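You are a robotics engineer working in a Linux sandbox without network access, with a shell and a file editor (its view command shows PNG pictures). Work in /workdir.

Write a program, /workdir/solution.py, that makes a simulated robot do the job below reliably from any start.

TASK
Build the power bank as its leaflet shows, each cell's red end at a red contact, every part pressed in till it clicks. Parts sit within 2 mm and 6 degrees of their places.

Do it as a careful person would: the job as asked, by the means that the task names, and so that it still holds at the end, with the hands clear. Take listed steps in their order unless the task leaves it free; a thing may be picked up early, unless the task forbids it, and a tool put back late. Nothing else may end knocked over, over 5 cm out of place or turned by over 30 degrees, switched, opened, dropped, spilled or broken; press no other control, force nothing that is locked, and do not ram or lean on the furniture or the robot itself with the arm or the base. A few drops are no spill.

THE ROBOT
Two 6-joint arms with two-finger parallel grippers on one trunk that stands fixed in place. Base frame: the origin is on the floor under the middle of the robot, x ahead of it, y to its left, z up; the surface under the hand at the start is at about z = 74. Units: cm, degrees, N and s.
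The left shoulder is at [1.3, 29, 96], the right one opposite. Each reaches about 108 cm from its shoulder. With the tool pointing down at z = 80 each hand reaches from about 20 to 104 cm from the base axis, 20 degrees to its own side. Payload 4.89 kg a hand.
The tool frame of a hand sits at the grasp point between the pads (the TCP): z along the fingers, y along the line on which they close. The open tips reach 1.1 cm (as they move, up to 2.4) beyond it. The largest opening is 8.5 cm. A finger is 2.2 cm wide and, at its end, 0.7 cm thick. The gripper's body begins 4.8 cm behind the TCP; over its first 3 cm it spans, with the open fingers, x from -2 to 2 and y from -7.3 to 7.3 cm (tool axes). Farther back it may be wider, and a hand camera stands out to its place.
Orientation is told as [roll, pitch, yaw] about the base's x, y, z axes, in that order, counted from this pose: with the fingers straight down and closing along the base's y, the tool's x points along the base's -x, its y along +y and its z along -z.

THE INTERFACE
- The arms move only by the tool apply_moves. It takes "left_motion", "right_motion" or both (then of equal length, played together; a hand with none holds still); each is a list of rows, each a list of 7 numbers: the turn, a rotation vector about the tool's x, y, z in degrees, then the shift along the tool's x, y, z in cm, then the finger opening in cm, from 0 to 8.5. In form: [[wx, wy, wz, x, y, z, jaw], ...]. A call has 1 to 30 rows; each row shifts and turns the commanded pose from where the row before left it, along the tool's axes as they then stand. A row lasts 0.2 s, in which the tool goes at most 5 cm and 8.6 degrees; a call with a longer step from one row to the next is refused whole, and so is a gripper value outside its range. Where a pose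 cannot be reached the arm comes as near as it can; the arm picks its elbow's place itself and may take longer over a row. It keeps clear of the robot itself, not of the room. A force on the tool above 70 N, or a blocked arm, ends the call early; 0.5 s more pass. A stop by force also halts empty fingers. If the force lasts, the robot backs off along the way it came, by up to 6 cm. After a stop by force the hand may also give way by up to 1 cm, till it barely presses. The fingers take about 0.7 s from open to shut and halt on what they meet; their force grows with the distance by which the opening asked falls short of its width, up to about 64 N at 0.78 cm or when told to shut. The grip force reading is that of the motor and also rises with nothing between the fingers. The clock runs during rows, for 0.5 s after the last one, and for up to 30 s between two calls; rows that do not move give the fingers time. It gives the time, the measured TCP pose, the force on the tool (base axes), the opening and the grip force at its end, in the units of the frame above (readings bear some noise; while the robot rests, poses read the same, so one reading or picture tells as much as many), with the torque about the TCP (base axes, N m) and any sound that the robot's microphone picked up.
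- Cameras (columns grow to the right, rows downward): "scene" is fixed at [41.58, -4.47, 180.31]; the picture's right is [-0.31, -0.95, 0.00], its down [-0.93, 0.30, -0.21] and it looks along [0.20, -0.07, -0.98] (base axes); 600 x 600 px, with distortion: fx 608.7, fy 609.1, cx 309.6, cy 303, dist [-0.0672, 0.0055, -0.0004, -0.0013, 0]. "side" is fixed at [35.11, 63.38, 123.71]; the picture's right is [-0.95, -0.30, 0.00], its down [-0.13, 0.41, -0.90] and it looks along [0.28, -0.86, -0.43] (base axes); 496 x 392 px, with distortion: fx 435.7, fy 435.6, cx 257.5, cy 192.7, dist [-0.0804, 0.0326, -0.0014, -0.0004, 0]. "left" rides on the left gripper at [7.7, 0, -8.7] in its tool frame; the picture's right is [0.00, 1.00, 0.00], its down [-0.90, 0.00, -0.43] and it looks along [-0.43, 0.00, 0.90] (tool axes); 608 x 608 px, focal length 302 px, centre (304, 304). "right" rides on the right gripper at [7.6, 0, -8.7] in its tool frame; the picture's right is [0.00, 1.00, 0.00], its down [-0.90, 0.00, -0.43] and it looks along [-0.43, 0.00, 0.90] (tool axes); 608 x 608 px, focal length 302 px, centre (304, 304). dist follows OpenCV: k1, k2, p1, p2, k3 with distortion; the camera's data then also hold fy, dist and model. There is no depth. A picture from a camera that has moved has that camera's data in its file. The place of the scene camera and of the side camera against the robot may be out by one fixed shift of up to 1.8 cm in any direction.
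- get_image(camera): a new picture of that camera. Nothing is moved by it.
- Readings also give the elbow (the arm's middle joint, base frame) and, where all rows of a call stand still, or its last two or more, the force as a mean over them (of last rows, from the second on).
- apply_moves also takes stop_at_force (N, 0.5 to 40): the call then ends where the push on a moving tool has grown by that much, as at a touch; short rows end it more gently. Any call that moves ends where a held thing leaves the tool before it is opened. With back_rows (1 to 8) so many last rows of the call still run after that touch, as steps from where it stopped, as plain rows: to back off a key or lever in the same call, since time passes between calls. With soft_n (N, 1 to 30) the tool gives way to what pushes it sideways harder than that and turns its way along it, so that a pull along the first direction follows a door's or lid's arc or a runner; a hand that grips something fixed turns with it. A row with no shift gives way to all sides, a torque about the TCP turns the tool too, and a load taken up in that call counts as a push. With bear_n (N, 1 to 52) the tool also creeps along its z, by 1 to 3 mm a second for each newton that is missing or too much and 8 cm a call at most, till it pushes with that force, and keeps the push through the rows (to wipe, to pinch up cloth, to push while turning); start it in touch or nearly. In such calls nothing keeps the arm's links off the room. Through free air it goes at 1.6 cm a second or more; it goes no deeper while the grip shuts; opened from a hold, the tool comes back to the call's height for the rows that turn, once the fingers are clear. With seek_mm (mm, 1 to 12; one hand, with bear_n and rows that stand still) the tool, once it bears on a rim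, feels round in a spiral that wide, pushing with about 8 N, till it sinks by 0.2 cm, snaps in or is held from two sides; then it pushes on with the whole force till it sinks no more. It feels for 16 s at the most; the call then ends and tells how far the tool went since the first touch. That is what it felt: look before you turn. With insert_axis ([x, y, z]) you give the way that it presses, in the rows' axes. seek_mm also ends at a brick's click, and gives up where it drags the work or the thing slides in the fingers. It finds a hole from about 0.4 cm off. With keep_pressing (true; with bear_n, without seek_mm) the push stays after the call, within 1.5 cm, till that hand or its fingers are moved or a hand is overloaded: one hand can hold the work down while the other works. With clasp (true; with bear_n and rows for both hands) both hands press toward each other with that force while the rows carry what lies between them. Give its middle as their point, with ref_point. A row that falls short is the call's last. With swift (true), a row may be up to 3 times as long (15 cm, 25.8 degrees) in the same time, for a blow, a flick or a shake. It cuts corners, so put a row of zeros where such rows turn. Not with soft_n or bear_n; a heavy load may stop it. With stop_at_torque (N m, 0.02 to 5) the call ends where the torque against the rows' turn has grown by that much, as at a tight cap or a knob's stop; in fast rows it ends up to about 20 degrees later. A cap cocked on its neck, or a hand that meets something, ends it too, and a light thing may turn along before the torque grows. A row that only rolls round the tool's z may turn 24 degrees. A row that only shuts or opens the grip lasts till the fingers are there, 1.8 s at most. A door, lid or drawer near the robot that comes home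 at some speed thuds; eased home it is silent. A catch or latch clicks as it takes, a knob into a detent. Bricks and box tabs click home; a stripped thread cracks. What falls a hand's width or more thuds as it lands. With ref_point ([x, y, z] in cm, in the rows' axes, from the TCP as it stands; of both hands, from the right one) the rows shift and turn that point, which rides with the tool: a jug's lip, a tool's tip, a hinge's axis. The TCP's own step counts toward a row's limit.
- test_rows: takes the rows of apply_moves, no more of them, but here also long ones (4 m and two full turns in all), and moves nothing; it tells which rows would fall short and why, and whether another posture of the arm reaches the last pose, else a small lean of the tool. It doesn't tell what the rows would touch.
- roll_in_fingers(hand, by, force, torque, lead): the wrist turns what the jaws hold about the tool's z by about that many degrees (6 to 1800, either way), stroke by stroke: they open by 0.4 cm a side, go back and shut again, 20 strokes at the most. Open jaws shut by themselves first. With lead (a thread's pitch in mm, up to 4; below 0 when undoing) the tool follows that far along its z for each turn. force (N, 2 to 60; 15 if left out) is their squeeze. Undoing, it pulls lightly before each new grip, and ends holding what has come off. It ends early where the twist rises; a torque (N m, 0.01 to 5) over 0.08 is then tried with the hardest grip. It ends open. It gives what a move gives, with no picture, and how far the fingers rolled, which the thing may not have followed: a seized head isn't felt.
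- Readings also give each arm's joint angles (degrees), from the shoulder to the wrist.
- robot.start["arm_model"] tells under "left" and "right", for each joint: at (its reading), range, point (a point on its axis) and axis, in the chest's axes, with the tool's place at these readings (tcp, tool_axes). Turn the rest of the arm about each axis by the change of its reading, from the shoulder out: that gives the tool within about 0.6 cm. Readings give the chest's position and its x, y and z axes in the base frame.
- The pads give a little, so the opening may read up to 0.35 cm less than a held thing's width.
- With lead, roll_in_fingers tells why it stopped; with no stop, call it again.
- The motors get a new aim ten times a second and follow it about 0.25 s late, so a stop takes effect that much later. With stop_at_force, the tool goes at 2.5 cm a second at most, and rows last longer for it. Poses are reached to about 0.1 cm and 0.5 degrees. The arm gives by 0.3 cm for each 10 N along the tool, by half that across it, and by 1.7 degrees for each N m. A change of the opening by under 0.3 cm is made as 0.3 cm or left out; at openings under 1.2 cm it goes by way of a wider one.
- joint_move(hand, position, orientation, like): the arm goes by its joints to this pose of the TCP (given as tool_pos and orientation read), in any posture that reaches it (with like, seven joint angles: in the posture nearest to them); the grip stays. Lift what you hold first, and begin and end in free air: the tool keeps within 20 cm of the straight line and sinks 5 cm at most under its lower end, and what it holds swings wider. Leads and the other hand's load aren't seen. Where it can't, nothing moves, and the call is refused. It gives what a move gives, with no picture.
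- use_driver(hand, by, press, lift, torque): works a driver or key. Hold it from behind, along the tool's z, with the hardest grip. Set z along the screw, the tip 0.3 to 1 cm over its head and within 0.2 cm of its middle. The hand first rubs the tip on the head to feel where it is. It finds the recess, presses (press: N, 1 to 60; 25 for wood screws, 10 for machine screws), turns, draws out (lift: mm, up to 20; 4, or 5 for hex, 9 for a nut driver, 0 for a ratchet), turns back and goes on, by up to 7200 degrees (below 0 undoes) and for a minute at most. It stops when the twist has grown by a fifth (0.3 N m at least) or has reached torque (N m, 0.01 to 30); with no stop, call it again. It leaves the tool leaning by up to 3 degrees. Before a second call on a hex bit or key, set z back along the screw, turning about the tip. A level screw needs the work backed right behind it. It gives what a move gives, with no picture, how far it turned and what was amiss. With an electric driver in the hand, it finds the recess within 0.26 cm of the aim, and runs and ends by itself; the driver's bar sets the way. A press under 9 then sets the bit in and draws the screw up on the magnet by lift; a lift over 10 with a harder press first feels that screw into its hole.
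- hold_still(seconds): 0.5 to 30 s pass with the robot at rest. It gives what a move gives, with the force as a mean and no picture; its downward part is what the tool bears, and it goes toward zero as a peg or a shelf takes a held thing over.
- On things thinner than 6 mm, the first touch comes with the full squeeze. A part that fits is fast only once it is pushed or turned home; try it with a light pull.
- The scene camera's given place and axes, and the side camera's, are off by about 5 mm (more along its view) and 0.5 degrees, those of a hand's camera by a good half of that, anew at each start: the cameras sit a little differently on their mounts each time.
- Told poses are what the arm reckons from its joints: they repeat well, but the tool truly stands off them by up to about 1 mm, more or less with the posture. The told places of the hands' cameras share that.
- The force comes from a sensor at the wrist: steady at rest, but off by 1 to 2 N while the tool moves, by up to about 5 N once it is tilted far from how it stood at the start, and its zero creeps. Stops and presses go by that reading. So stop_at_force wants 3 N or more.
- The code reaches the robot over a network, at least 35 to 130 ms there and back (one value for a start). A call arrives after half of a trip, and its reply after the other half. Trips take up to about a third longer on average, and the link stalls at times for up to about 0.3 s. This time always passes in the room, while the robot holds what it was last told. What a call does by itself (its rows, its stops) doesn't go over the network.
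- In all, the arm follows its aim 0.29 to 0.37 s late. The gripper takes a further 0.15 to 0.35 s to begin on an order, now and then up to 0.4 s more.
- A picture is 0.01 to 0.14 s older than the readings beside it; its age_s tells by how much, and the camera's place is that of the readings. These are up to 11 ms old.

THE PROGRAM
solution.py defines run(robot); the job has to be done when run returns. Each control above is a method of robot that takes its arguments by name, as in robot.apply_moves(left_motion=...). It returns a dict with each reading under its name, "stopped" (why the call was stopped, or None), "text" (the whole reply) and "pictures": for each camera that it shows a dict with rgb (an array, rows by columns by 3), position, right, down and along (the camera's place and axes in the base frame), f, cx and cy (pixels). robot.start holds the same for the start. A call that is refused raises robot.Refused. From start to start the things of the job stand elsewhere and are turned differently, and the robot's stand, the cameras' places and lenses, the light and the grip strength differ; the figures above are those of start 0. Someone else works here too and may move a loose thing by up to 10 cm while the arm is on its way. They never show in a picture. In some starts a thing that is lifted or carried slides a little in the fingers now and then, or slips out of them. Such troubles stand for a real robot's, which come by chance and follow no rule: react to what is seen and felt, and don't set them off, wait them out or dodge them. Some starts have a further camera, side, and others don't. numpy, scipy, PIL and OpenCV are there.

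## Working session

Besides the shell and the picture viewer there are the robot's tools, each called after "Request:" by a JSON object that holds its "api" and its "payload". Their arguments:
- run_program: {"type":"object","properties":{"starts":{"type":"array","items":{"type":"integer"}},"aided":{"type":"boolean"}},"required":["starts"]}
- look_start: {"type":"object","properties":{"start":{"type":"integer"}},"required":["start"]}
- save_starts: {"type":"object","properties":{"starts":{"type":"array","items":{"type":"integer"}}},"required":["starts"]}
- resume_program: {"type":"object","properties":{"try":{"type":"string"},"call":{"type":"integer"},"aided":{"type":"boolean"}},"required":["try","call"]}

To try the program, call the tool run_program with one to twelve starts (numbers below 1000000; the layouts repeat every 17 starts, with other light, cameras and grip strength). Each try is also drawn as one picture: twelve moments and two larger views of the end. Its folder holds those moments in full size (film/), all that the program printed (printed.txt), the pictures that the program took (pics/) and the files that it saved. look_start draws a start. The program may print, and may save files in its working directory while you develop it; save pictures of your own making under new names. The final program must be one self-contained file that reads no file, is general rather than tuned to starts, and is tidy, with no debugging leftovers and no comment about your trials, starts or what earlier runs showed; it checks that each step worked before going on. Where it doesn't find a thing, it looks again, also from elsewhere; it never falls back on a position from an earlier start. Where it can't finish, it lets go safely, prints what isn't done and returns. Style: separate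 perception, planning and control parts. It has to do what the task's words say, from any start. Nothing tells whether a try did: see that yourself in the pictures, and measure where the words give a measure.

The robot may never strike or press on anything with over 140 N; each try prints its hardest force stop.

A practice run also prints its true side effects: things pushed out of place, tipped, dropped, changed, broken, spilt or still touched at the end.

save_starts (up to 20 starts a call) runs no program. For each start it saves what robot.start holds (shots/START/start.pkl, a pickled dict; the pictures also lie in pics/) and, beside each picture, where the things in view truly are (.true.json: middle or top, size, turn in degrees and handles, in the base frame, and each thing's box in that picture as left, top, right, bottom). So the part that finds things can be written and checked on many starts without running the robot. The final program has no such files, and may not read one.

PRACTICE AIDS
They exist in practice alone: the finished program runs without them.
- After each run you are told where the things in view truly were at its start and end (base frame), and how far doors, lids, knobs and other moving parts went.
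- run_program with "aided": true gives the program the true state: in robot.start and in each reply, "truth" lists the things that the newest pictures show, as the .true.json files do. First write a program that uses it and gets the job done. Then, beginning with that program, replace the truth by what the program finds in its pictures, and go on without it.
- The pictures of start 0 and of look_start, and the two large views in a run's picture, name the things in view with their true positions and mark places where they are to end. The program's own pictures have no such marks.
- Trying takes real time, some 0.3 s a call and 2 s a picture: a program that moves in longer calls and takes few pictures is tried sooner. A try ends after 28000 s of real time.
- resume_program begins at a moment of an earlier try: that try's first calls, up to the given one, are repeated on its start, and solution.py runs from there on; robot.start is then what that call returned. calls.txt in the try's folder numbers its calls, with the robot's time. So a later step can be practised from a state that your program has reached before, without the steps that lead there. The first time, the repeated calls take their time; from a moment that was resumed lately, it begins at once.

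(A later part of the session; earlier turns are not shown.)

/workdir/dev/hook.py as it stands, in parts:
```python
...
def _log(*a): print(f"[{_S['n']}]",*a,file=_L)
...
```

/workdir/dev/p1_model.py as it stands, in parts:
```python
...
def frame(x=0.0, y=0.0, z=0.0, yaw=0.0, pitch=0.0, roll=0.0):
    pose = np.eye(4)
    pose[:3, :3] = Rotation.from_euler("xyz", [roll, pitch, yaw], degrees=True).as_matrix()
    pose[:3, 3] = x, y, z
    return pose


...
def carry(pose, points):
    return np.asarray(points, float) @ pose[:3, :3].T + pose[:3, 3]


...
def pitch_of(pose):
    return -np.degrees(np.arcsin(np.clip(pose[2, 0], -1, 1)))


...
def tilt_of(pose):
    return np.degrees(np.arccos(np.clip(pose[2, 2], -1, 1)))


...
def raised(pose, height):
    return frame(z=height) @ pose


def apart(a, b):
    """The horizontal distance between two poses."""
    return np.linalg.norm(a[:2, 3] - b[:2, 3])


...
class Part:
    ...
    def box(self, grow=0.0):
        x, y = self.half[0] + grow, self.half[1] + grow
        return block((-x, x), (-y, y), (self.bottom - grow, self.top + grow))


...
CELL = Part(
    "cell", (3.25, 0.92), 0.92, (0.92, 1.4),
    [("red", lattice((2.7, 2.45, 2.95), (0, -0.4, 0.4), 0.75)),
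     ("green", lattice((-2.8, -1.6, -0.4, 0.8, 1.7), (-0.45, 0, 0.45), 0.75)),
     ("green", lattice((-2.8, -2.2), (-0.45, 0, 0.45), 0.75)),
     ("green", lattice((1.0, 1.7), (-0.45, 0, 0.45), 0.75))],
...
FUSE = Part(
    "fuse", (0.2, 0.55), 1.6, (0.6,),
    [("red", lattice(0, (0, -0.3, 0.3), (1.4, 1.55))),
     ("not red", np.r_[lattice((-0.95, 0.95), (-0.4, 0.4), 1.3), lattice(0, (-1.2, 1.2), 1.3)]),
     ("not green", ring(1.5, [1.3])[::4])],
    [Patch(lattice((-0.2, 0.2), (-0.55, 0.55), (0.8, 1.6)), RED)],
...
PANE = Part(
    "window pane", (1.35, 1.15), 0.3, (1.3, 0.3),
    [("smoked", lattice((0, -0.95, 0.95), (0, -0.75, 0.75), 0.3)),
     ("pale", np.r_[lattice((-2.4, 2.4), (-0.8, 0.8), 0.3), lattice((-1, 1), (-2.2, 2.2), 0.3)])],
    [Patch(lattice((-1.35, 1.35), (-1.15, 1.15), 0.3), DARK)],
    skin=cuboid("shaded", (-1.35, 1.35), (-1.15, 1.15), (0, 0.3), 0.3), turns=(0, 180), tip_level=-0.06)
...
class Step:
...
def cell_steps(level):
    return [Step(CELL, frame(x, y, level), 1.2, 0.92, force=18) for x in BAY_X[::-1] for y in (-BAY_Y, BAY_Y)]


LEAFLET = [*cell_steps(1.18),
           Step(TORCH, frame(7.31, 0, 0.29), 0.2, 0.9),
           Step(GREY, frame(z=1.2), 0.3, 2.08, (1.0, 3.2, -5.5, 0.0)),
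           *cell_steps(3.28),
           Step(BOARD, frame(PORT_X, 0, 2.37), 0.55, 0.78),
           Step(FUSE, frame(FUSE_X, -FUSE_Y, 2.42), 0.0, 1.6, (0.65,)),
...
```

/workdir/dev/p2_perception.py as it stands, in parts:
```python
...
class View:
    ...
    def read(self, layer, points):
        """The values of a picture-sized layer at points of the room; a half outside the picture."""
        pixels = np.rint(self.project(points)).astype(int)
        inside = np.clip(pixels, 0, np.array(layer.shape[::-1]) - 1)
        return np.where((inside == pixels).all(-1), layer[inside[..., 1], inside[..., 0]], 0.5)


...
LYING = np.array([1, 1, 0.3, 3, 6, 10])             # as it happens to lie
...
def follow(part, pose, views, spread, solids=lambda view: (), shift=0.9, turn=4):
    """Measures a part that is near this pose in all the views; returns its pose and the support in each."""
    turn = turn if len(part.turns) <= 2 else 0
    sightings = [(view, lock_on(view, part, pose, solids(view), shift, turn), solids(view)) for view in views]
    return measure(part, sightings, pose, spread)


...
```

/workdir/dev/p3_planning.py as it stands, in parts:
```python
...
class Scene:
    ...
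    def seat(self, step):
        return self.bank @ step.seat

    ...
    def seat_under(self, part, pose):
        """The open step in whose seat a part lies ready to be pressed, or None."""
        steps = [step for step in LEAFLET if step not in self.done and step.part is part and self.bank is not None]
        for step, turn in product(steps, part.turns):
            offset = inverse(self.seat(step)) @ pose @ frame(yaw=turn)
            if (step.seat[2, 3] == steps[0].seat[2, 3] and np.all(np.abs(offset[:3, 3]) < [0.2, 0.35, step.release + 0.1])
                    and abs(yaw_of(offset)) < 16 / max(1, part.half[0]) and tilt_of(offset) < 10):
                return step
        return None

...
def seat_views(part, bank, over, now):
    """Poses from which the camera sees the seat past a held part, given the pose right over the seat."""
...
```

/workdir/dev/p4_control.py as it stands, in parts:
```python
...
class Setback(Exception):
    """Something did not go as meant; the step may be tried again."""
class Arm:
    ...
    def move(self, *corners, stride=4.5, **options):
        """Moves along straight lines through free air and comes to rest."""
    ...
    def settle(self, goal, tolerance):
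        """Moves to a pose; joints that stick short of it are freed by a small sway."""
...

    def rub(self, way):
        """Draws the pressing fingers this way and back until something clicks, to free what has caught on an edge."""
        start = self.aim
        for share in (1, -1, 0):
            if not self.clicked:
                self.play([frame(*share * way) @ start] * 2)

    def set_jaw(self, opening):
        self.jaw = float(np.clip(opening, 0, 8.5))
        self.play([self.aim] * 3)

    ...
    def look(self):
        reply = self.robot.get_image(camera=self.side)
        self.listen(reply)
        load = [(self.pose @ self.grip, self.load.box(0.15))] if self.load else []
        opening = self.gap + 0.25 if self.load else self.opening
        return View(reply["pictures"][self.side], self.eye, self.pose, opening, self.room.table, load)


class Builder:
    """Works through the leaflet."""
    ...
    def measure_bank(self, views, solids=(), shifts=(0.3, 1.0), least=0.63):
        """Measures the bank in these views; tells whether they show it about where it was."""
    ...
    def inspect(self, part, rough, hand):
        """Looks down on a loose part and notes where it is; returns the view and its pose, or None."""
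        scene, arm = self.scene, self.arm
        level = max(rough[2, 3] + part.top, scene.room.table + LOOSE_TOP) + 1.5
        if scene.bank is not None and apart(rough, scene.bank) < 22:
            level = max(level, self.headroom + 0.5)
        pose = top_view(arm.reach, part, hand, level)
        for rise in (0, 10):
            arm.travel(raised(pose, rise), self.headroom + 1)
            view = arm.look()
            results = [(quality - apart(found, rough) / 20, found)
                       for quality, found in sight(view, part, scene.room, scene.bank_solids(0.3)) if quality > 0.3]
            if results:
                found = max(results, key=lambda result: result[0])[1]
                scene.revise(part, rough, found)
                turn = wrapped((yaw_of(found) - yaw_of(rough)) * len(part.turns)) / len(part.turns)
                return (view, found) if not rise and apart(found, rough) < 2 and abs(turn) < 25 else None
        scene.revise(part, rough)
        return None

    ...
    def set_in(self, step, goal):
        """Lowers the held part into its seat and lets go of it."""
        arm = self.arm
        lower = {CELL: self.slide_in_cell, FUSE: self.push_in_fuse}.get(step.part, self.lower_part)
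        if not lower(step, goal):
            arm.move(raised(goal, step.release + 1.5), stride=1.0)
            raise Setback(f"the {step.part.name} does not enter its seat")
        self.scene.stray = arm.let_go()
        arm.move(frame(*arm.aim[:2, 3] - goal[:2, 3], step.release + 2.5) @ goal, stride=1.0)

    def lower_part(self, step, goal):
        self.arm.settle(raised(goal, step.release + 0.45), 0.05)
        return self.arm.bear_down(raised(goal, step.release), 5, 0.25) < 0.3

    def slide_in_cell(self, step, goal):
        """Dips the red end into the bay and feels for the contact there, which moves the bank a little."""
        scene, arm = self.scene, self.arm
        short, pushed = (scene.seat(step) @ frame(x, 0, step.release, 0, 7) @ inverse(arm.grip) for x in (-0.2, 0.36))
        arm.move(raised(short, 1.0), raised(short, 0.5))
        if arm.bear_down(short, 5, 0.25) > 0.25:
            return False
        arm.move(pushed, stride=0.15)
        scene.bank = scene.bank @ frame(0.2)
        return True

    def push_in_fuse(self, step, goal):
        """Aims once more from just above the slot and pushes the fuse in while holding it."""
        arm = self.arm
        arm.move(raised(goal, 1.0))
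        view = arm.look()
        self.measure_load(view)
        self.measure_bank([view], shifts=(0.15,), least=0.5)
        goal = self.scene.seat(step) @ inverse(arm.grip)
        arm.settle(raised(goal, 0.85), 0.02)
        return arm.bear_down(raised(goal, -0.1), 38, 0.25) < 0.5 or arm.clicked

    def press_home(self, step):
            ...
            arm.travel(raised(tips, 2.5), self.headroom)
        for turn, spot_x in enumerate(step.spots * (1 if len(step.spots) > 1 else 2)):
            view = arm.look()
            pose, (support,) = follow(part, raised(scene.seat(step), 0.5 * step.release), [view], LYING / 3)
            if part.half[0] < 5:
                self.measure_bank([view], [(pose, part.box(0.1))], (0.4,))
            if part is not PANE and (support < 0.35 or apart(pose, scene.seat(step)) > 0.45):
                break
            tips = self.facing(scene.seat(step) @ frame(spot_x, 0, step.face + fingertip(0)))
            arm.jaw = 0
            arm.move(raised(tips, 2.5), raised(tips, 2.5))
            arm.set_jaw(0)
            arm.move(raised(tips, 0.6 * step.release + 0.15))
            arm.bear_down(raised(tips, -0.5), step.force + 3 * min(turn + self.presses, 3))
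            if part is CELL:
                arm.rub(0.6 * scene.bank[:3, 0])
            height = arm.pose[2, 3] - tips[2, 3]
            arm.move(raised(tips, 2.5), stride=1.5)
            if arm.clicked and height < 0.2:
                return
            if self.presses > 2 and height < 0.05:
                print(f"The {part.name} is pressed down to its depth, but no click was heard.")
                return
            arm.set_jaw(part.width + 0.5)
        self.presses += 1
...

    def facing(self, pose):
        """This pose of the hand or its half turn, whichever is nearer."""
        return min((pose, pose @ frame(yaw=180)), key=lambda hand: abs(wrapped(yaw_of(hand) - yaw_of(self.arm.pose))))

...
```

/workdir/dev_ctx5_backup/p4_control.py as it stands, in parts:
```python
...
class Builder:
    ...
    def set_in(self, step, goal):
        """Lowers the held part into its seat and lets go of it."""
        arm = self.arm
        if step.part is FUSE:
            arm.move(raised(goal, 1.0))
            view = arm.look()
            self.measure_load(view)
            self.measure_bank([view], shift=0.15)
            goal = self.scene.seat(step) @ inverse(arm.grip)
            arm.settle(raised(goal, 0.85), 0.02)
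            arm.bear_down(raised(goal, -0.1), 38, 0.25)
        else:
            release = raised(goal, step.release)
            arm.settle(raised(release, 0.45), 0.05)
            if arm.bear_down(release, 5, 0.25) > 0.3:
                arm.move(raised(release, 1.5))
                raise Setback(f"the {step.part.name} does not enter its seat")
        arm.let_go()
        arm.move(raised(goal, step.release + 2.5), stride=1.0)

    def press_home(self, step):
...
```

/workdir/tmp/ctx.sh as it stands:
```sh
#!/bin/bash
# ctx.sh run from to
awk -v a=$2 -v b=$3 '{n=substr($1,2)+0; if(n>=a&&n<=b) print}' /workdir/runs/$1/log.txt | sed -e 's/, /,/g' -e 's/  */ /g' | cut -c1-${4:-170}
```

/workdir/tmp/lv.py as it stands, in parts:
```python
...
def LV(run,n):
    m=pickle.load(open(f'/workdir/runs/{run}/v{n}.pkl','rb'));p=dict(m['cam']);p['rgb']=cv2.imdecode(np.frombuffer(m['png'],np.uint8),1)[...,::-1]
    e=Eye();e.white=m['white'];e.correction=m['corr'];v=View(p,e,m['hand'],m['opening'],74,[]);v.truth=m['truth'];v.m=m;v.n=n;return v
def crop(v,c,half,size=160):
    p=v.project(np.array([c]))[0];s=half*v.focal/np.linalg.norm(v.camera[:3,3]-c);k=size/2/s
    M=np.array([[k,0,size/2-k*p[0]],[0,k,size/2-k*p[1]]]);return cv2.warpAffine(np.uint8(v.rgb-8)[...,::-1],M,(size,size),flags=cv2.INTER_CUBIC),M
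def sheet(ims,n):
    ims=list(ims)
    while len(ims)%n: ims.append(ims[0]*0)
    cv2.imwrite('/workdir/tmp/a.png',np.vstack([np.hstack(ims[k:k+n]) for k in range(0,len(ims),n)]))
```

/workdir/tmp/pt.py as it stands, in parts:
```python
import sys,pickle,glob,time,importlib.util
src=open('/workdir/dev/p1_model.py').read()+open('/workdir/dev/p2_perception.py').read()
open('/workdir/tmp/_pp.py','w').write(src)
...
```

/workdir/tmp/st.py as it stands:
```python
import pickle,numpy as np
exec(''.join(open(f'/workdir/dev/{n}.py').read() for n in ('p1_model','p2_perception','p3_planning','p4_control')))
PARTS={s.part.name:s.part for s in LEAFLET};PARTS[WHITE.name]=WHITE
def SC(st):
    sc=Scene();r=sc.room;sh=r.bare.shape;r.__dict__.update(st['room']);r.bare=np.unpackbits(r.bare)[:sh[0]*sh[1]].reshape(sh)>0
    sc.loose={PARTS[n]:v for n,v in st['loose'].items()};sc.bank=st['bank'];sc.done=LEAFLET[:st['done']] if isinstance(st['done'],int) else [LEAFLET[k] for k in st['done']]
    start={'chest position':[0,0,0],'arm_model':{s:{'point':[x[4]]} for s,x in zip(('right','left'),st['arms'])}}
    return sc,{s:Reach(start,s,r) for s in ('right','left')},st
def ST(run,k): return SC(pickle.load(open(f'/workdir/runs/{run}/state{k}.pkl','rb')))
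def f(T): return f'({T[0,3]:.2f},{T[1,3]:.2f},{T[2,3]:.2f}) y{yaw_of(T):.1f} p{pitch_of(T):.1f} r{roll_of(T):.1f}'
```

```bash
cd /workdir; tmp/ctx.sh 023_start5 124 145 150; echo; tmp/ctx.sh 023_start14 113 143 150;  echo; tmp/ctx.sh 023_start14 153 170 150
```

```text
[124] fit cell [124] (46.50,-11.21,77.87) y-90.1 p-0.5 r0.1 [0.64] err [ 0. -0.01 0.07] -0.1 tilt 6 inhand (-0.02,0.02,-2.04) y0.1 p-0.5 r0.0
[124] fit white bottom shell [124] (39.99,-8.21,74.01) y-90.3 p-0.0 r0.1 [0.83] err [-0.01 -0.01 0.06] -0.3 tilt 0 
[124] fit white bottom shell [124] (39.99,-8.21,74.01) y-90.3 p-0.0 r0.1 [0.83] err [-0.01 -0.01 0.06] -0.3 tilt 0 
[125] l 3 [41.13,-9.66,79.9] [-0.2,0.5,-90.7] tip 3.55 F [0.5,-0.1,-0.9] w 1.81 19.5 
[126] l 3 [41.08,-9.72,78.94] [0.1,7.4,-90.6] tip 2.59 F [0.3,-0.2,-0.1] w 1.81 19.8 
[127] l 1 [41.06,-9.72,78.63] [0.1,7.4,-90.6] tip 2.28 F [0.2,-0.8,0.2] w 1.81 19.4 
[128] l 1 [41.05,-9.72,78.4] [0.2,7.3,-90.6] tip 2.05 F [0.2,0.2,-0.1] w 1.81 19.2 
[129] l 5 [41.08,-10.3,78.39] [0.2,7.4,-90.6] tip 2.04 F [0.9,0.7,0.4] w 1.81 19.3 
[130] l 3 [41.09,-10.31,78.4] [0.0,7.8,-90.6] tip 2.07 F [0.8,0.2,0.5] w 2.26 0.0 
[131] l 4 [41.09,-10.24,80.92] [0.0,0.6,-90.3] tip 4.59 F [0.4,0.4,-0.3] w 2.26 0.1 
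[132] fit cell [132] (41.02,-9.90,75.79) y-90.7 p1.5 r-0.0 [0.79] err [ 0.02 0. -0.11] 0.3 tilt 10 
[132] fit white bottom shell [132] (39.96,-8.49,74.05) y-90.9 p-0.0 r0.0 [0.87] err [-0.04 0.01 0.1 ] 0.1 tilt 0 
[133] l 2 [41.07,-9.9,80.96] [0.2,0.1,-90.8] tip 4.63 F [0.8,0.4,-0.5] w 0.0 43.3 
[134] l 3 [41.06,-9.9,80.95] [0.2,0.1,-90.8] tip 4.62 F [0.8,0.0,-0.9] w 0.0 43.8 
[135] l 2 [41.06,-9.93,79.34] [0.2,0.1,-90.8] tip 3.01 F [0.4,0.5,0.1] w 0.0 43.4 
[136] l 1 [41.1,-9.92,79.22] [0.3,0.2,-90.8] tip 2.89 F [-0.5,0.5,4.9] w 0.0 48.5 
[137] l 1 [41.08,-9.96,79.17] [0.4,0.1,-90.8] tip 2.84 F [-0.7,-0.5,10.1] w 0.0 48.6 
[138] l 1 [41.07,-10.01,79.11] [0.4,0.0,-90.8] tip 2.78 F [-1.3,-2.5,14.3] w 0.0 48.6 
[139] l 1 [41.06,-10.01,79.06] [0.5,-0.1,-90.8] tip 2.73 F [-0.6,-3.6,19.2] w 0.0 48.8 
[140] l 2 [41.13,-10.25,79.03] [0.4,0.7,-90.7] tip 2.70 F [-0.8,5.5,20.7] w 0.0 48.9 
[141] l 2 [41.09,-9.64,79.02] [0.6,-0.6,-90.8] tip 2.69 F [1.3,-11.4,18.3] w 0.0 49.1 
[142] l 2 [41.09,-9.67,79.0] [0.6,0.6,-90.8] tip 2.67 F [0.9,5.6,21.1] w 0.0 48.6 
[143] l 3 [41.07,-9.87,80.93] [-0.1,0.2,-90.8] tip 4.60 F [0.6,0.1,-0.1] w 0.0 43.1 
[144] l 3 [41.07,-9.87,80.93] [-0.1,0.2,-90.8] tip 4.60 F [0.6,0.2,0.0] w 2.29 0.0 
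[145] fit cell [145] (41.07,-9.02,75.80) y-89.6 p1.0 r0.0 [0.69] err [-0.03 0.28 0.2 ] 0.4 tilt 15 
[145] fit white bottom shell [145] (39.98,-8.52,74.03) y-90.8 p-0.0 r0.0 [0.55] err [-0.02 -0.62 0.08] 0.2 tilt 0 
[145] PRINT Setback: the cell has not clicked in

[113] l 12 [50.57,-9.5,79.86] [0.0,0.0,-89.7] tip 3.51 F [0.2,0.0,-0.3] w 1.84 22.1 
[114] fit cell [114] (50.56,-9.49,77.82) y-89.7 p-0.4 r0.0 [0.58] err [-0.04 0.01 0.02] 0.3 tilt 2 inhand (-0.01,-0.01,-2.04) y-0.0 p-0.4 r0.0
[114] fit white bottom shell [114] (43.98,-6.51,73.97) y-89.7 p0.0 r0.0 [0.8] err [-0.02 -0.01 0.02] 0.3 tilt 0 
[114] fit white bottom shell [114] (43.98,-6.51,73.97) y-89.7 p0.0 r0.0 [0.8] err [-0.02 -0.01 0.02] 0.3 tilt 0 
[115] l 3 [45.15,-7.9,79.83] [0.0,0.4,-89.8] tip 3.48 F [0.4,-0.4,-1.0] w 1.84 22.2 
[116] l 3 [45.08,-7.99,78.85] [0.3,7.3,-89.8] tip 2.50 F [0.1,0.1,-0.1] w 1.84 22.6 
[117] l 1 [45.09,-7.98,78.62] [0.3,7.3,-89.7] tip 2.27 F [0.1,0.0,-0.1] w 1.84 21.9 
[118] l 1 [45.07,-7.99,78.4] [0.3,7.3,-89.7] tip 2.05 F [0.2,0.0,0.2] w 1.84 22.2 
[119] l 5 [45.14,-8.5,78.35] [0.3,7.3,-89.7] tip 2.00 F [0.3,1.1,-0.6] w 1.84 22.1 
[120] l 3 [45.14,-8.52,78.36] [0.0,7.2,-89.4] tip 2.03 F [0.2,0.0,-0.2] w 2.32 0.0 
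[121] l 4 [45.1,-8.52,80.87] [-0.1,0.5,-89.4] tip 4.54 F [0.0,-0.3,-0.6] w 2.32 0.0 
[122] fit cell [122] (44.93,-8.22,75.75) y-90.7 p1.7 r-0.0 [0.76] err [-0.07 -0.02 -0.15] 0.3 tilt 7 
[122] fit white bottom shell [122] (43.84,-6.83,73.99) y-90.9 p0.0 r0.0 [0.84] err [-0.06 -0.03 0.04] 0.1 tilt 0 
[123] l 2 [44.94,-8.23,80.95] [0.1,0.0,-90.8] tip 4.62 F [0.1,-0.4,0.0] w 0.0 44.3 
[124] l 3 [44.94,-8.23,80.95] [0.1,0.0,-90.8] tip 4.62 F [-0.1,-0.5,-0.2] w 0.0 44.0 
[125] l 2 [44.94,-8.25,79.31] [0.1,0.0,-90.8] tip 2.98 F [-0.4,-0.6,1.2] w 0.0 44.4 
[126] l 1 [44.98,-8.24,79.26] [0.2,0.1,-90.8] tip 2.93 F [0.1,0.1,5.9] w 0.0 47.7 
[127] l 1 [44.97,-8.3,79.18] [0.3,0.2,-90.8] tip 2.85 F [-0.4,0.6,9.9] w 0.0 48.0 
[128] l 1 [44.96,-8.33,79.11] [0.4,0.1,-90.8] tip 2.78 F [-0.4,-0.9,15.7] w 0.0 48.4 
[129] l 1 [44.97,-8.34,79.07] [0.4,0.1,-90.7] tip 2.74 F [-2.3,-1.5,21.8] w 0.0 47.9 
[130] l 2 [45.03,-8.58,79.02] [0.4,0.7,-90.6] tip 2.69 F [-1.4,7.2,22.1] w 0.0 48.0 
[131] l 2 [44.99,-8.14,79.04] [0.5,-0.8,-90.8] tip 2.71 F [-0.1,-14.3,19.9] w 0.0 47.8 
[132] l 2 [45.0,-8.13,79.0] [0.4,0.2,-90.6] tip 2.67 F [-0.4,0.6,21.4] w 0.0 47.6 
[133] l 3 [44.92,-8.24,80.92] [0.1,0.0,-90.8] tip 4.59 F [-0.3,-0.3,-0.5] w 0.0 44.2 
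[134] l 3 [44.92,-8.24,80.92] [0.1,0.0,-90.8] tip 4.59 F [-0.3,-0.3,-0.3] w 2.28 0.1 
[135] fit cell [135] (44.95,-7.54,75.75) y-91.1 p1.3 r0.0 [0.7] err [-0.05 0.26 0.15] -0.1 tilt 10 
[135] fit white bottom shell [135] (43.85,-6.42,74.01) y-90.9 p0.0 r-0.0 [0.86] err [-0.05 -0.02 0.06] 0.1 tilt 0 
[136] l 2 [44.91,-7.82,80.92] [0.1,0.0,-90.8] tip 4.59 F [0.4,-0.6,0.1] w 0.0 46.3 
[137] l 3 [44.91,-7.82,80.91] [0.1,0.0,-90.8] tip 4.58 F [0.2,-0.6,0.1] w 0.0 46.6 
[138] l 2 [44.9,-7.85,79.22] [0.1,0.0,-90.8] tip 2.89 F [0.0,-0.5,0.1] w 0.0 46.8 
[139] l 1 [44.91,-7.81,79.1] [0.1,0.1,-90.7] tip 2.77 F [0.1,-0.1,2.0] w 0.0 46.6 
[140] l 1 [44.95,-7.82,79.05] [0.3,0.2,-90.8] tip 2.72 F [-0.3,0.7,8.9] w 0.0 47.9 
[141] l 1 [45.01,-7.84,78.88] [0.3,0.2,-90.7] tip 2.55 F [0.5,1.8,10.3] w 0.0 47.9 
[142] l 1 [44.99,-7.87,78.41] [0.1,-0.1,-90.7] tip 2.08 F [1.0,1.9,7.2] w 0.0 47.4 snap 
[143] l 3 [44.93,-7.9,80.97] [-0.1,-0.1,-90.8] tip 4.64 F [0.3,-0.1,-0.7] w 0.0 46.8 

[153] l 14 [50.28,-9.37,79.92] [-0.2,0.0,-91.1] tip 3.57 F [0.0,-0.2,-0.7] w 1.84 27.1 
[154] fit cell [154] (50.27,-9.38,77.87) y-91.2 p-0.3 r-0.2 [0.59] err [-0.03 0.02 -0.03] -0.2 tilt 0 inhand (0.01,-0.01,-2.05) y-0.1 p-0.3 r0.0
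[154] fit white bottom shell [154] (43.86,-6.33,73.98) y-90.7 p0.0 r0.0 [0.8] err [-0.04 -0.03 0.03] 0.3 tilt 0 
[154] fit white bottom shell [154] (43.86,-6.33,73.98) y-90.7 p0.0 r0.0 [0.8] err [-0.04 -0.03 0.03] 0.3 tilt 0 
[155] l 5 [42.79,-0.56,79.87] [-0.2,0.0,-90.6] tip 3.52 F [0.3,-0.4,-0.4] w 1.84 27.6 
[156] l 3 [42.84,-0.65,78.91] [0.3,7.3,-90.6] tip 2.56 F [0.0,-0.5,-0.3] w 1.84 27.2 
[157] l 1 [42.85,-0.62,78.63] [0.3,7.3,-90.6] tip 2.28 F [0.2,-0.1,-0.2] w 1.84 27.3 
[158] l 1 [42.86,-0.61,78.38] [0.3,7.3,-90.6] tip 2.03 F [0.0,-0.1,0.0] w 1.84 27.3 
[159] l 5 [42.79,-1.16,78.37] [0.3,7.3,-90.6] tip 2.02 F [0.4,1.6,0.0] w 1.84 27.2 
[160] l 3 [42.8,-1.16,78.37] [-0.2,7.2,-90.6] tip 2.04 F [0.1,0.1,0.1] w 2.32 0.0 
[161] l 4 [42.82,-1.14,80.88] [0.0,0.2,-90.6] tip 4.55 F [-0.1,-0.3,-0.7] w 2.32 0.0 
[162] fit cell [162] (42.76,-0.82,75.77) y-90.5 p0.7 r0.0 [0.78] err [-0.04 -0.02 -0.13] -0.5 tilt 6 
[162] fit white bottom shell [162] (43.84,-6.54,74.01) y-90.5 p-0.0 r-0.0 [0.8] err [-0.06 -0.04 0.06] 0.5 tilt 0 
[163] l 2 [42.8,-0.78,80.89] [0.0,0.3,-90.6] tip 4.56 F [0.1,-0.7,0.0] w 0.0 45.1 
[164] l 3 [42.8,-0.78,80.89] [0.0,0.3,-90.6] tip 4.56 F [-0.2,-0.5,0.1] w 0.0 45.1 
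[165] l 2 [42.81,-0.77,79.31] [0.1,-0.2,-90.6] tip 2.98 F [0.0,-0.1,0.1] w 0.0 45.2 
[166] l 1 [42.85,-0.79,79.14] [0.2,-0.2,-90.6] tip 2.81 F [-0.2,0.2,3.5] w 0.0 47.6 
[167] l 1 [42.84,-0.78,78.98] [0.2,-0.1,-90.6] tip 2.65 F [-0.8,1.3,5.5] w 0.0 48.2 
[168] l 1 [42.81,-0.8,78.69] [0.3,-0.1,-90.6] tip 2.36 F [0.0,1.9,6.6] w 0.0 48.0 
[169] l 1 [42.74,-0.8,78.41] [0.3,-0.1,-90.6] tip 2.08 F [0.0,1.7,8.2] w 0.0 47.5 snap 
[170] l 3 [42.77,-0.82,81.01] [0.2,-0.2,-90.6] tip 4.68 F [-0.1,-0.2,-0.9] w 0.0 45.8 
```

```bash
cd /workdir/tmp; cat show.py; cat lv.py; tmp=1; cd ..; tmp/ctx.sh 023_start0 119 126 150
```

```text
"""show.py run:call[:cx,cy,half] ... -> a.png"""
from lv import *
ims=[]
for a in sys.argv[1:]:
    r,n,*c=a.split(':');im=np.uint8(LV(r,int(n)).rgb-8)[...,::-1]
    if c: x,y,h=map(int,c[0].split(','));im=im[max(0,y-h):y+h,max(0,x-h):x+h]
    im=cv2.resize(im,(400,400),interpolation=cv2.INTER_CUBIC);cv2.putText(im,a,(4,14),0,0.45,(0,255,255),1);ims.append(im)
sheet(ims,min(4,len(ims)))
from st import *
import sys,glob,time,json,os,re
np.set_printoptions(precision=2,suppress=True,linewidth=170)
def LV(run,n):
    m=pickle.load(open(f'/workdir/runs/{run}/v{n}.pkl','rb'));p=dict(m['cam']);p['rgb']=cv2.imdecode(np.frombuffer(m['png'],np.uint8),1)[...,::-1]
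    e=Eye();e.white=m['white'];e.correction=m['corr'];v=View(p,e,m['hand'],m['opening'],74,[]);v.truth=m['truth'];v.m=m;v.n=n;return v
def crop(v,c,half,size=160):
    p=v.project(np.array([c]))[0];s=half*v.focal/np.linalg.norm(v.camera[:3,3]-c);k=size/2/s
    M=np.array([[k,0,size/2-k*p[0]],[0,k,size/2-k*p[1]]]);return cv2.warpAffine(np.uint8(v.rgb-8)[...,::-1],M,(size,size),flags=cv2.INTER_CUBIC),M
def sheet(ims,n):
    ims=list(ims)
    while len(ims)%n: ims.append(ims[0]*0)
    cv2.imwrite('/workdir/tmp/a.png',np.vstack([np.hstack(ims[k:k+n]) for k in range(0,len(ims),n)]))
[119] l 6 [38.93,-11.57,82.75] [-0.1,-0.2,0.0] tip 7.73 F [-0.2,-0.1,0.3] w 8.51 0.1 
[121] l 5 [50.69,-3.04,82.72] [-0.1,-0.1,0.0] tip 7.70 F [-0.6,-0.8,-0.1] w 8.51 0.0 
[123] l 5 [50.67,-20.12,82.72] [0.0,0.0,0.0] tip 7.70 F [0.0,-0.3,1.2] w 8.51 0.2 
[124] FIND cell [120,122,124] 2s 0.74 [ 41.9 -11.6 75.7] t9 err [-0.01 0.03 -0.01] 0.3 tilt 12
[125] l 15 [41.86,-12.4,80.73] [0.0,8.9,-89.7] tip 4.43 F [0.0,-1.2,-0.3] w 2.91 0.0 
[125] SEIZE cell (41.89,-11.89,77.73) y-89.7 p9.0 r0.0 w1.84 grazes True doubt 0.4
[126] l 3 [41.92,-11.98,78.14] [0.0,8.9,-89.6] tip 1.84 F [0.2,-1.5,0.7] w 2.91 0.1 
```

```bash
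cd /workdir/tmp; cat > t.py <<'E'
from lv import *
ims=[]
for n in (30,32,34,36,38,40):
    v=LV('023_start0',n);t=[x for x in v.truth if 'white' in x['name']][0];B=frame(*t['centre'][:2],74,t['yaw'])
    im,M=crop(v,carry(B,(1.4,0,0.5)),4.5,500);ims.append(im)
sheet(ims,3)
E
python3 t.py
```

```text
(no output)
```

View /workdir/tmp/a.png

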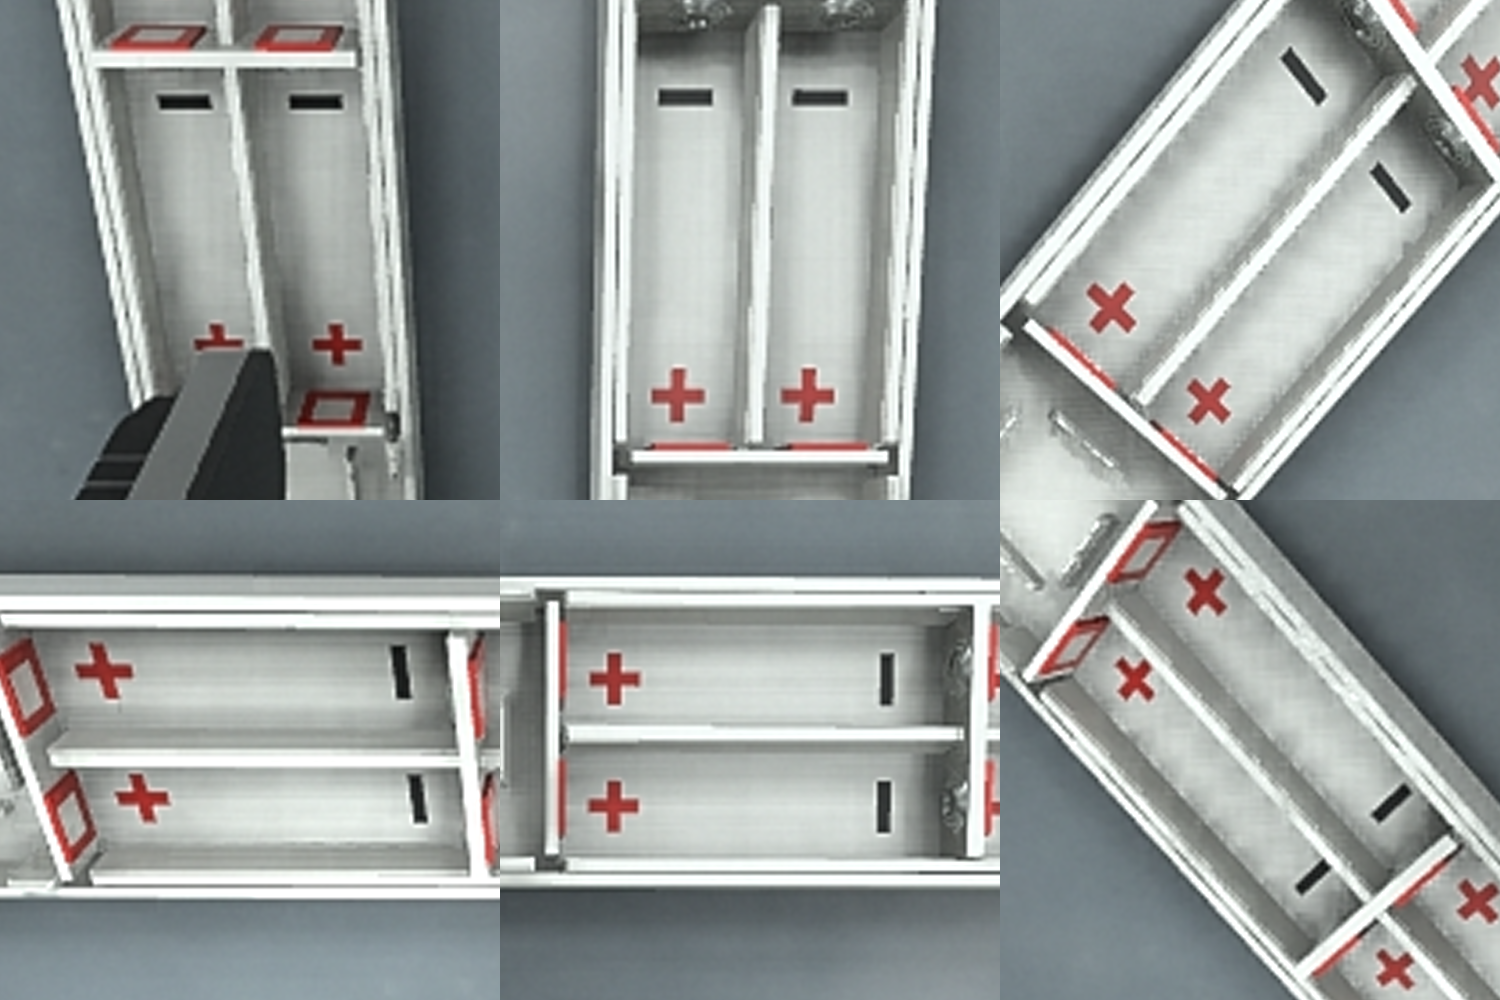

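```bash
cd /workdir
python3 - <<'E'
p='/workdir/dev/p4_control.py';s=open(p).read()
old=s[s.index('    def slide_in_cell'):s.index('    def push_in_fuse')]
s=s.replace(old,'')
old=s[s.index('    def rub('):s.index('    def set_jaw')]
s=s.replace(old,'')
s=s.replace('''        lower = {CELL: self.slide_in_cell, FUSE: self.push_in_fuse}.get(step.part, self.lower_part)
''','''        lower = self.push_in_fuse if step.part is FUSE else self.lower_part
''')
s=s.replace('''        arm.move(frame(*arm.aim[:2, 3] - goal[:2, 3], step.release + 2.5) @ goal, stride=1.0)
''','''        arm.move(raised(goal, step.release + 2.5), stride=1.0)
''')
s=s.replace('''self.arm.settle(raised(goal, step.release + 0.45), 0.05)''','''self.arm.settle(raised(goal, step.release + 0.45), 0.04)''')
s=s.replace('''            if part is CELL:
                arm.rub(0.6 * scene.bank[:3, 0])
''','')
old=s[s.index('            view = arm.look()\n            pose, (support,) = follow(part, raised(scene.seat(step), 0.5'):s.index('            tips = self.facing(scene.seat(step) @ frame(spot_x')]
new='''            if not self.lies_ready(step):
                raise Setback(f"the {part.name} does not lie ready in its seat")
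'''
s=s.replace(old,new)
s=s.replace('''    def facing(self, pose):''','''    def lies_ready(self, step):
        """Looks at the part in its seat and at the bank; a cell, which jams if it is pressed aslant, from two sides."""
        scene, arm, part = self.scene, self.arm, step.part
        views = [arm.look()]
        if part is CELL:
            arm.move(seat_views(part, scene.bank, raised(arm.aim, 0.5), arm.pose)[0])
            views.append(arm.look())
        pose, support = follow(part, raised(scene.seat(step), 0.5 * step.release), views, LYING / (1 if part is CELL else 3))
        if part.half[0] < 5:
            self.measure_bank(views, [(pose, part.box(0.1))], (0.4,))
        return part is PANE or min(support) > 0.35 and apart(pose, scene.seat(step)) < 0.45 and (part is not CELL or abs(pitch_of(pose)) < 4)

    def facing(self, pose):''')
open(p,'w').write(s)
p='/workdir/dev/p1_model.py';s=open(p).read()
s=s.replace("Step(CELL, frame(x, y, level), 1.2, 0.92, force=18)","Step(CELL, frame(x, y, level), 1.1, 0.92, force=22)")
open(p,'w').write(s)
p='/workdir/dev/p3_planning.py';s=open(p).read()
s=s.replace("and tilt_of(offset) < 10):","and tilt_of(offset) < (4 if part is CELL else 10)):")
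open(p,'w').write(s)
E
cat > dev/j1.py <<'E'
_lower=Builder.lower_part
_once=set()
def _lower2(b,step,goal):
    k=LEAFLET.index(step)
    if k in (0,3) and k not in _once:
        _once.add(k);goal=frame(*(0.22 if (k==0)==(int(b.scene.bank[1,3]*50)%2==0) else -0.22)*b.scene.bank[:3,0])@goal;_log('   JAM made')
    return _lower(b,step,goal)
Builder.lower_part=_lower2
CAP=330
E
python3 mk.py dev 4 dev/j1.py
```

```text
(no output)
```

Request:
{"api": "run_program", "payload": {"starts": [0,3,8,14], "aided": true}}

```text
start 0: the program ran to its end; ended at 373 s after 276 calls; force stops 0; side effects: none; picture: runs/024_start0/film.png
truly, at the start (base frame, cm): white bottom shell middle [50.9, -24.0, 74.7], turned 169.0 degrees; grey middle shell middle [59.6, -43.4, 75.2], turned 94.0 degrees; torch module middle [76.2, -12.6, 75.7], turned -96.0 degrees; green control board middle [79.3, -17.9, 75.8], turned -82.0 degrees; charge display middle [81.8, -12.4, 75.7], turned -78.0 degrees; red blade fuse middle [82.3, -22.7, 75.4], turned -88.0 degrees; red blade fuse middle [76.7, -23.0, 75.4], turned -88.0 degrees; teal top cover middle [75.8, -47.6, 74.6], turned 69.0 degrees; smoked window pane middle [82.5, -29.3, 75.4], turned -95.0 degrees; orange power button middle [76.1, -4.4, 74.6], turned -1.0 degrees; green lithium cell middle [54.3, -2.0, 74.9], turned -118.0 degrees; green lithium cell middle [72.3, 16.5, 75.4], turned 84.0 degrees; green lithium cell middle [76.5, 16.1, 75.4], turned -96.0 degrees; green lithium cell middle [80.7, 15.7, 75.4], turned -96.0 degrees; green lithium cell middle [60.1, -8.5, 74.9], turned -105.0 degrees; green lithium cell middle [71.3, 7.2, 75.4], turned -96.0 degrees
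truly, at the end (base frame, cm): white bottom shell middle [52.3, -8.9, 74.7], turned -12.0 degrees; grey middle shell middle [59.6, -43.4, 75.2], turned 94.0 degrees; torch module middle [76.2, -12.6, 75.7], turned -96.0 degrees; green control board middle [79.3, -17.9, 75.8], turned -82.0 degrees; charge display middle [81.8, -12.4, 75.7], turned -78.0 degrees; red blade fuse middle [82.3, -22.7, 75.4], turned -88.0 degrees; red blade fuse middle [76.7, -23.0, 75.4], turned -88.0 degrees; teal top cover middle [75.8, -47.6, 74.6], turned 69.0 degrees; smoked window pane middle [82.5, -29.3, 75.4], turned -95.0 degrees; orange power button middle [76.1, -4.4, 74.6], turned -1.0 degrees; green lithium cell middle [53.4, -10.3, 75.1], turned -12.0 degrees; green lithium cell middle [72.3, 16.5, 75.4], turned 84.0 degrees; green lithium cell middle [76.5, 16.1, 75.4], turned -96.0 degrees; green lithium cell middle [80.6, 15.7, 75.4], turned -96.0 degrees; green lithium cell middle [53.9, -8.2, 75.2], turned -12.0 degrees; green lithium cell middle [46.5, -8.8, 75.2], turned -13.0 degrees
[275] Giving up: dev stop
[276] Not fitted: torch module, grey middle shell, cell, cell, cell, cell, control board, fuse, fuse, disp

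start 3: the program ran to its end; ended at 460 s after 331 calls; force stops 0; side effects: none; picture: runs/024_start3/film.png
truly, at the start (base frame, cm): white bottom shell middle [54.3, -17.2, 74.7], turned 55.0 degrees; grey middle shell middle [49.2, -39.1, 75.2], turned 46.0 degrees; torch module middle [69.5, -7.3, 75.7], turned -98.0 degrees; green control board middle [72.3, -12.7, 75.8], turned -84.0 degrees; charge display middle [75.1, -7.3, 75.7], turned -80.0 degrees; red blade fuse middle [75.1, -17.7, 75.4], turned -90.0 degrees; red blade fuse middle [69.5, -17.7, 75.4], turned -90.0 degrees; teal top cover middle [76.2, -40.3, 74.6], turned -95.0 degrees; smoked window pane middle [75.1, -24.3, 75.4], turned -97.0 degrees; orange power button middle [48.6, -3.8, 74.6], turned -50.0 degrees; green lithium cell middle [40.2, 0.6, 74.9], turned -88.0 degrees; green lithium cell middle [62.1, 19.9, 74.9], turned -139.0 degrees; green lithium cell middle [65.9, 11.7, 75.4], turned -90.0 degrees; green lithium cell middle [82.7, 15.3, 74.9], turned 2.0 degrees; green lithium cell middle [57.5, 2.3, 75.4], turned 90.0 degrees; green lithium cell middle [61.7, 2.3, 75.4], turned -90.0 degrees
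truly, at the end (base frame, cm): white bottom shell middle [40.2, -17.9, 74.7], turned -91.0 degrees; grey middle shell middle [49.2, -39.1, 75.2], turned 46.0 degrees; torch module middle [69.5, -7.3, 75.7], turned -98.0 degrees; green control board middle [72.3, -12.7, 75.8], turned -84.0 degrees; charge display middle [75.1, -7.3, 75.7], turned -80.0 degrees; red blade fuse middle [75.1, -17.7, 75.4], turned -90.0 degrees; red blade fuse middle [69.5, -17.7, 75.4], turned -90.0 degrees; teal top cover middle [76.2, -40.3, 74.6], turned -95.0 degrees; smoked window pane middle [75.1, -24.3, 75.4], turned -97.0 degrees; orange power button middle [48.6, -3.8, 74.6], turned -50.0 degrees; green lithium cell middle [39.1, -19.3, 75.2], turned -91.0 degrees; green lithium cell middle [62.1, 19.9, 74.9], turned -139.0 degrees; green lithium cell middle [65.9, 11.7, 75.4], turned -90.0 degrees; green lithium cell middle [82.7, 15.3, 74.9], turned 2.0 degrees; green lithium cell middle [39.2, -12.2, 75.2], turned -91.0 degrees; green lithium cell middle [41.3, -19.3, 75.2], turned -90.0 degrees
[331] dev cap

start 8: the program ran to its end; ended at 463 s after 331 calls; force stops 0; side effects: pb cell6 is still touched; picture: runs/024_start8/film.png
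truly, at the start (base frame, cm): white bottom shell middle [51.3, -16.4, 74.7], turned -135.0 degrees; grey middle shell middle [46.1, -36.0, 75.2], turned -45.0 degrees; torch module middle [74.5, -7.3, 75.7], turned -98.0 degrees; green control board middle [77.3, -12.7, 75.8], turned -84.0 degrees; charge display middle [80.1, -7.3, 75.7], turned -80.0 degrees; red blade fuse middle [80.1, -17.7, 75.4], turned -90.0 degrees; red blade fuse middle [74.5, -17.7, 75.4], turned -90.0 degrees; teal top cover middle [68.7, -40.6, 74.6], turned 62.0 degrees; smoked window pane middle [80.1, -24.3, 75.4], turned -97.0 degrees; orange power button middle [63.3, -27.2, 74.6], turned -19.0 degrees; green lithium cell middle [50.1, 9.1, 74.9], turned 3.0 degrees; green lithium cell middle [66.7, 11.7, 75.4], turned 90.0 degrees; green lithium cell middle [72.4, 20.7, 74.9], turned 155.0 degrees; green lithium cell middle [84.7, 13.9, 74.9], turned -10.0 degrees; green lithium cell middle [58.3, 6.6, 75.3], turned -175.0 degrees; green lithium cell middle [66.7, 2.3, 75.4], turned -90.0 degrees
truly, at the end (base frame, cm): white bottom shell middle [44.5, -10.2, 74.7], turned -90.0 degrees; grey middle shell middle [46.1, -36.0, 75.2], turned -45.0 degrees; torch module middle [74.5, -7.3, 75.7], turned -98.0 degrees; green control board middle [77.3, -12.7, 75.8], turned -84.0 degrees; charge display middle [80.1, -7.3, 75.7], turned -80.0 degrees; red blade fuse middle [80.1, -17.7, 75.4], turned -90.0 degrees; red blade fuse middle [74.5, -17.7, 75.4], turned -90.0 degrees; teal top cover middle [68.7, -40.6, 74.6], turned 62.0 degrees; smoked window pane middle [80.1, -24.3, 75.4], turned -97.0 degrees; orange power button middle [63.3, -27.2, 74.6], turned -19.0 degrees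; green lithium cell middle [43.4, -11.6, 75.2], turned -90.0 degrees; green lithium cell middle [66.6, 11.7, 75.4], turned 90.0 degrees; green lithium cell middle [72.4, 20.7, 74.9], turned 155.0 degrees; green lithium cell middle [84.7, 13.9, 74.9], turned -10.0 degrees; green lithium cell middle [43.5, -4.5, 75.2], turned -90.0 degrees; green lithium cell middle [45.6, -11.6, 75.2], turned -90.0 degrees
[331] dev cap

start 14: the program ran to its end; ended at 502 s after 331 calls; force stops 0; side effects: none; picture: runs/024_start14/film.png
truly, at the start (base frame, cm): white bottom shell middle [56.2, -14.9, 74.7], turned 175.0 degrees; grey middle shell middle [59.7, -45.2, 75.2], turned -144.0 degrees; torch module middle [80.6, -9.2, 75.7], turned -95.0 degrees; green control board middle [83.7, -14.5, 75.8], turned -81.0 degrees; charge display middle [86.2, -8.9, 75.7], turned -77.0 degrees; red blade fuse middle [86.8, -19.3, 75.4], turned -87.0 degrees; red blade fuse middle [81.2, -19.6, 75.4], turned -87.0 degrees; teal top cover middle [83.2, -43.3, 74.6], turned 64.0 degrees; smoked window pane middle [87.1, -25.9, 75.4], turned -94.0 degrees; orange power button middle [71.9, -16.0, 74.6], turned -126.0 degrees; green lithium cell middle [69.7, 10.8, 75.4], turned 176.0 degrees; green lithium cell middle [65.5, 18.9, 74.9], turned -172.0 degrees; green lithium cell middle [79.3, 11.6, 75.4], turned 11.0 degrees; green lithium cell middle [88.4, 8.8, 74.9], turned 76.0 degrees; green lithium cell middle [65.5, -0.3, 75.4], turned -97.0 degrees; green lithium cell middle [71.7, 2.3, 75.4], turned -90.0 degrees
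truly, at the end (base frame, cm): white bottom shell middle [43.4, -6.4, 74.7], turned -89.0 degrees; grey middle shell middle [59.7, -45.2, 75.2], turned -144.0 degrees; torch module middle [80.6, -9.2, 75.7], turned -95.0 degrees; green control board middle [83.7, -14.5, 75.8], turned -81.0 degrees; charge display middle [86.2, -8.9, 75.7], turned -77.0 degrees; red blade fuse middle [86.8, -19.3, 75.4], turned -87.0 degrees; red blade fuse middle [81.2, -19.6, 75.4], turned -87.0 degrees; teal top cover middle [83.2, -43.3, 74.6], turned 64.0 degrees; smoked window pane middle [87.1, -25.9, 75.4], turned -94.0 degrees; orange power button middle [71.9, -16.0, 74.6], turned -126.0 degrees; green lithium cell middle [44.4, -0.7, 75.9], turned -89.0 degrees; green lithium cell middle [42.2, -0.7, 75.2], turned -89.0 degrees; green lithium cell middle [79.3, 11.6, 75.4], turned 11.0 degrees; green lithium cell middle [88.4, 8.8, 74.9], turned 76.0 degrees; green lithium cell middle [42.3, -7.8, 75.2], turned -90.0 degrees; green lithium cell middle [44.5, -7.8, 75.2], turned -89.0 degrees
[331] dev cap
```

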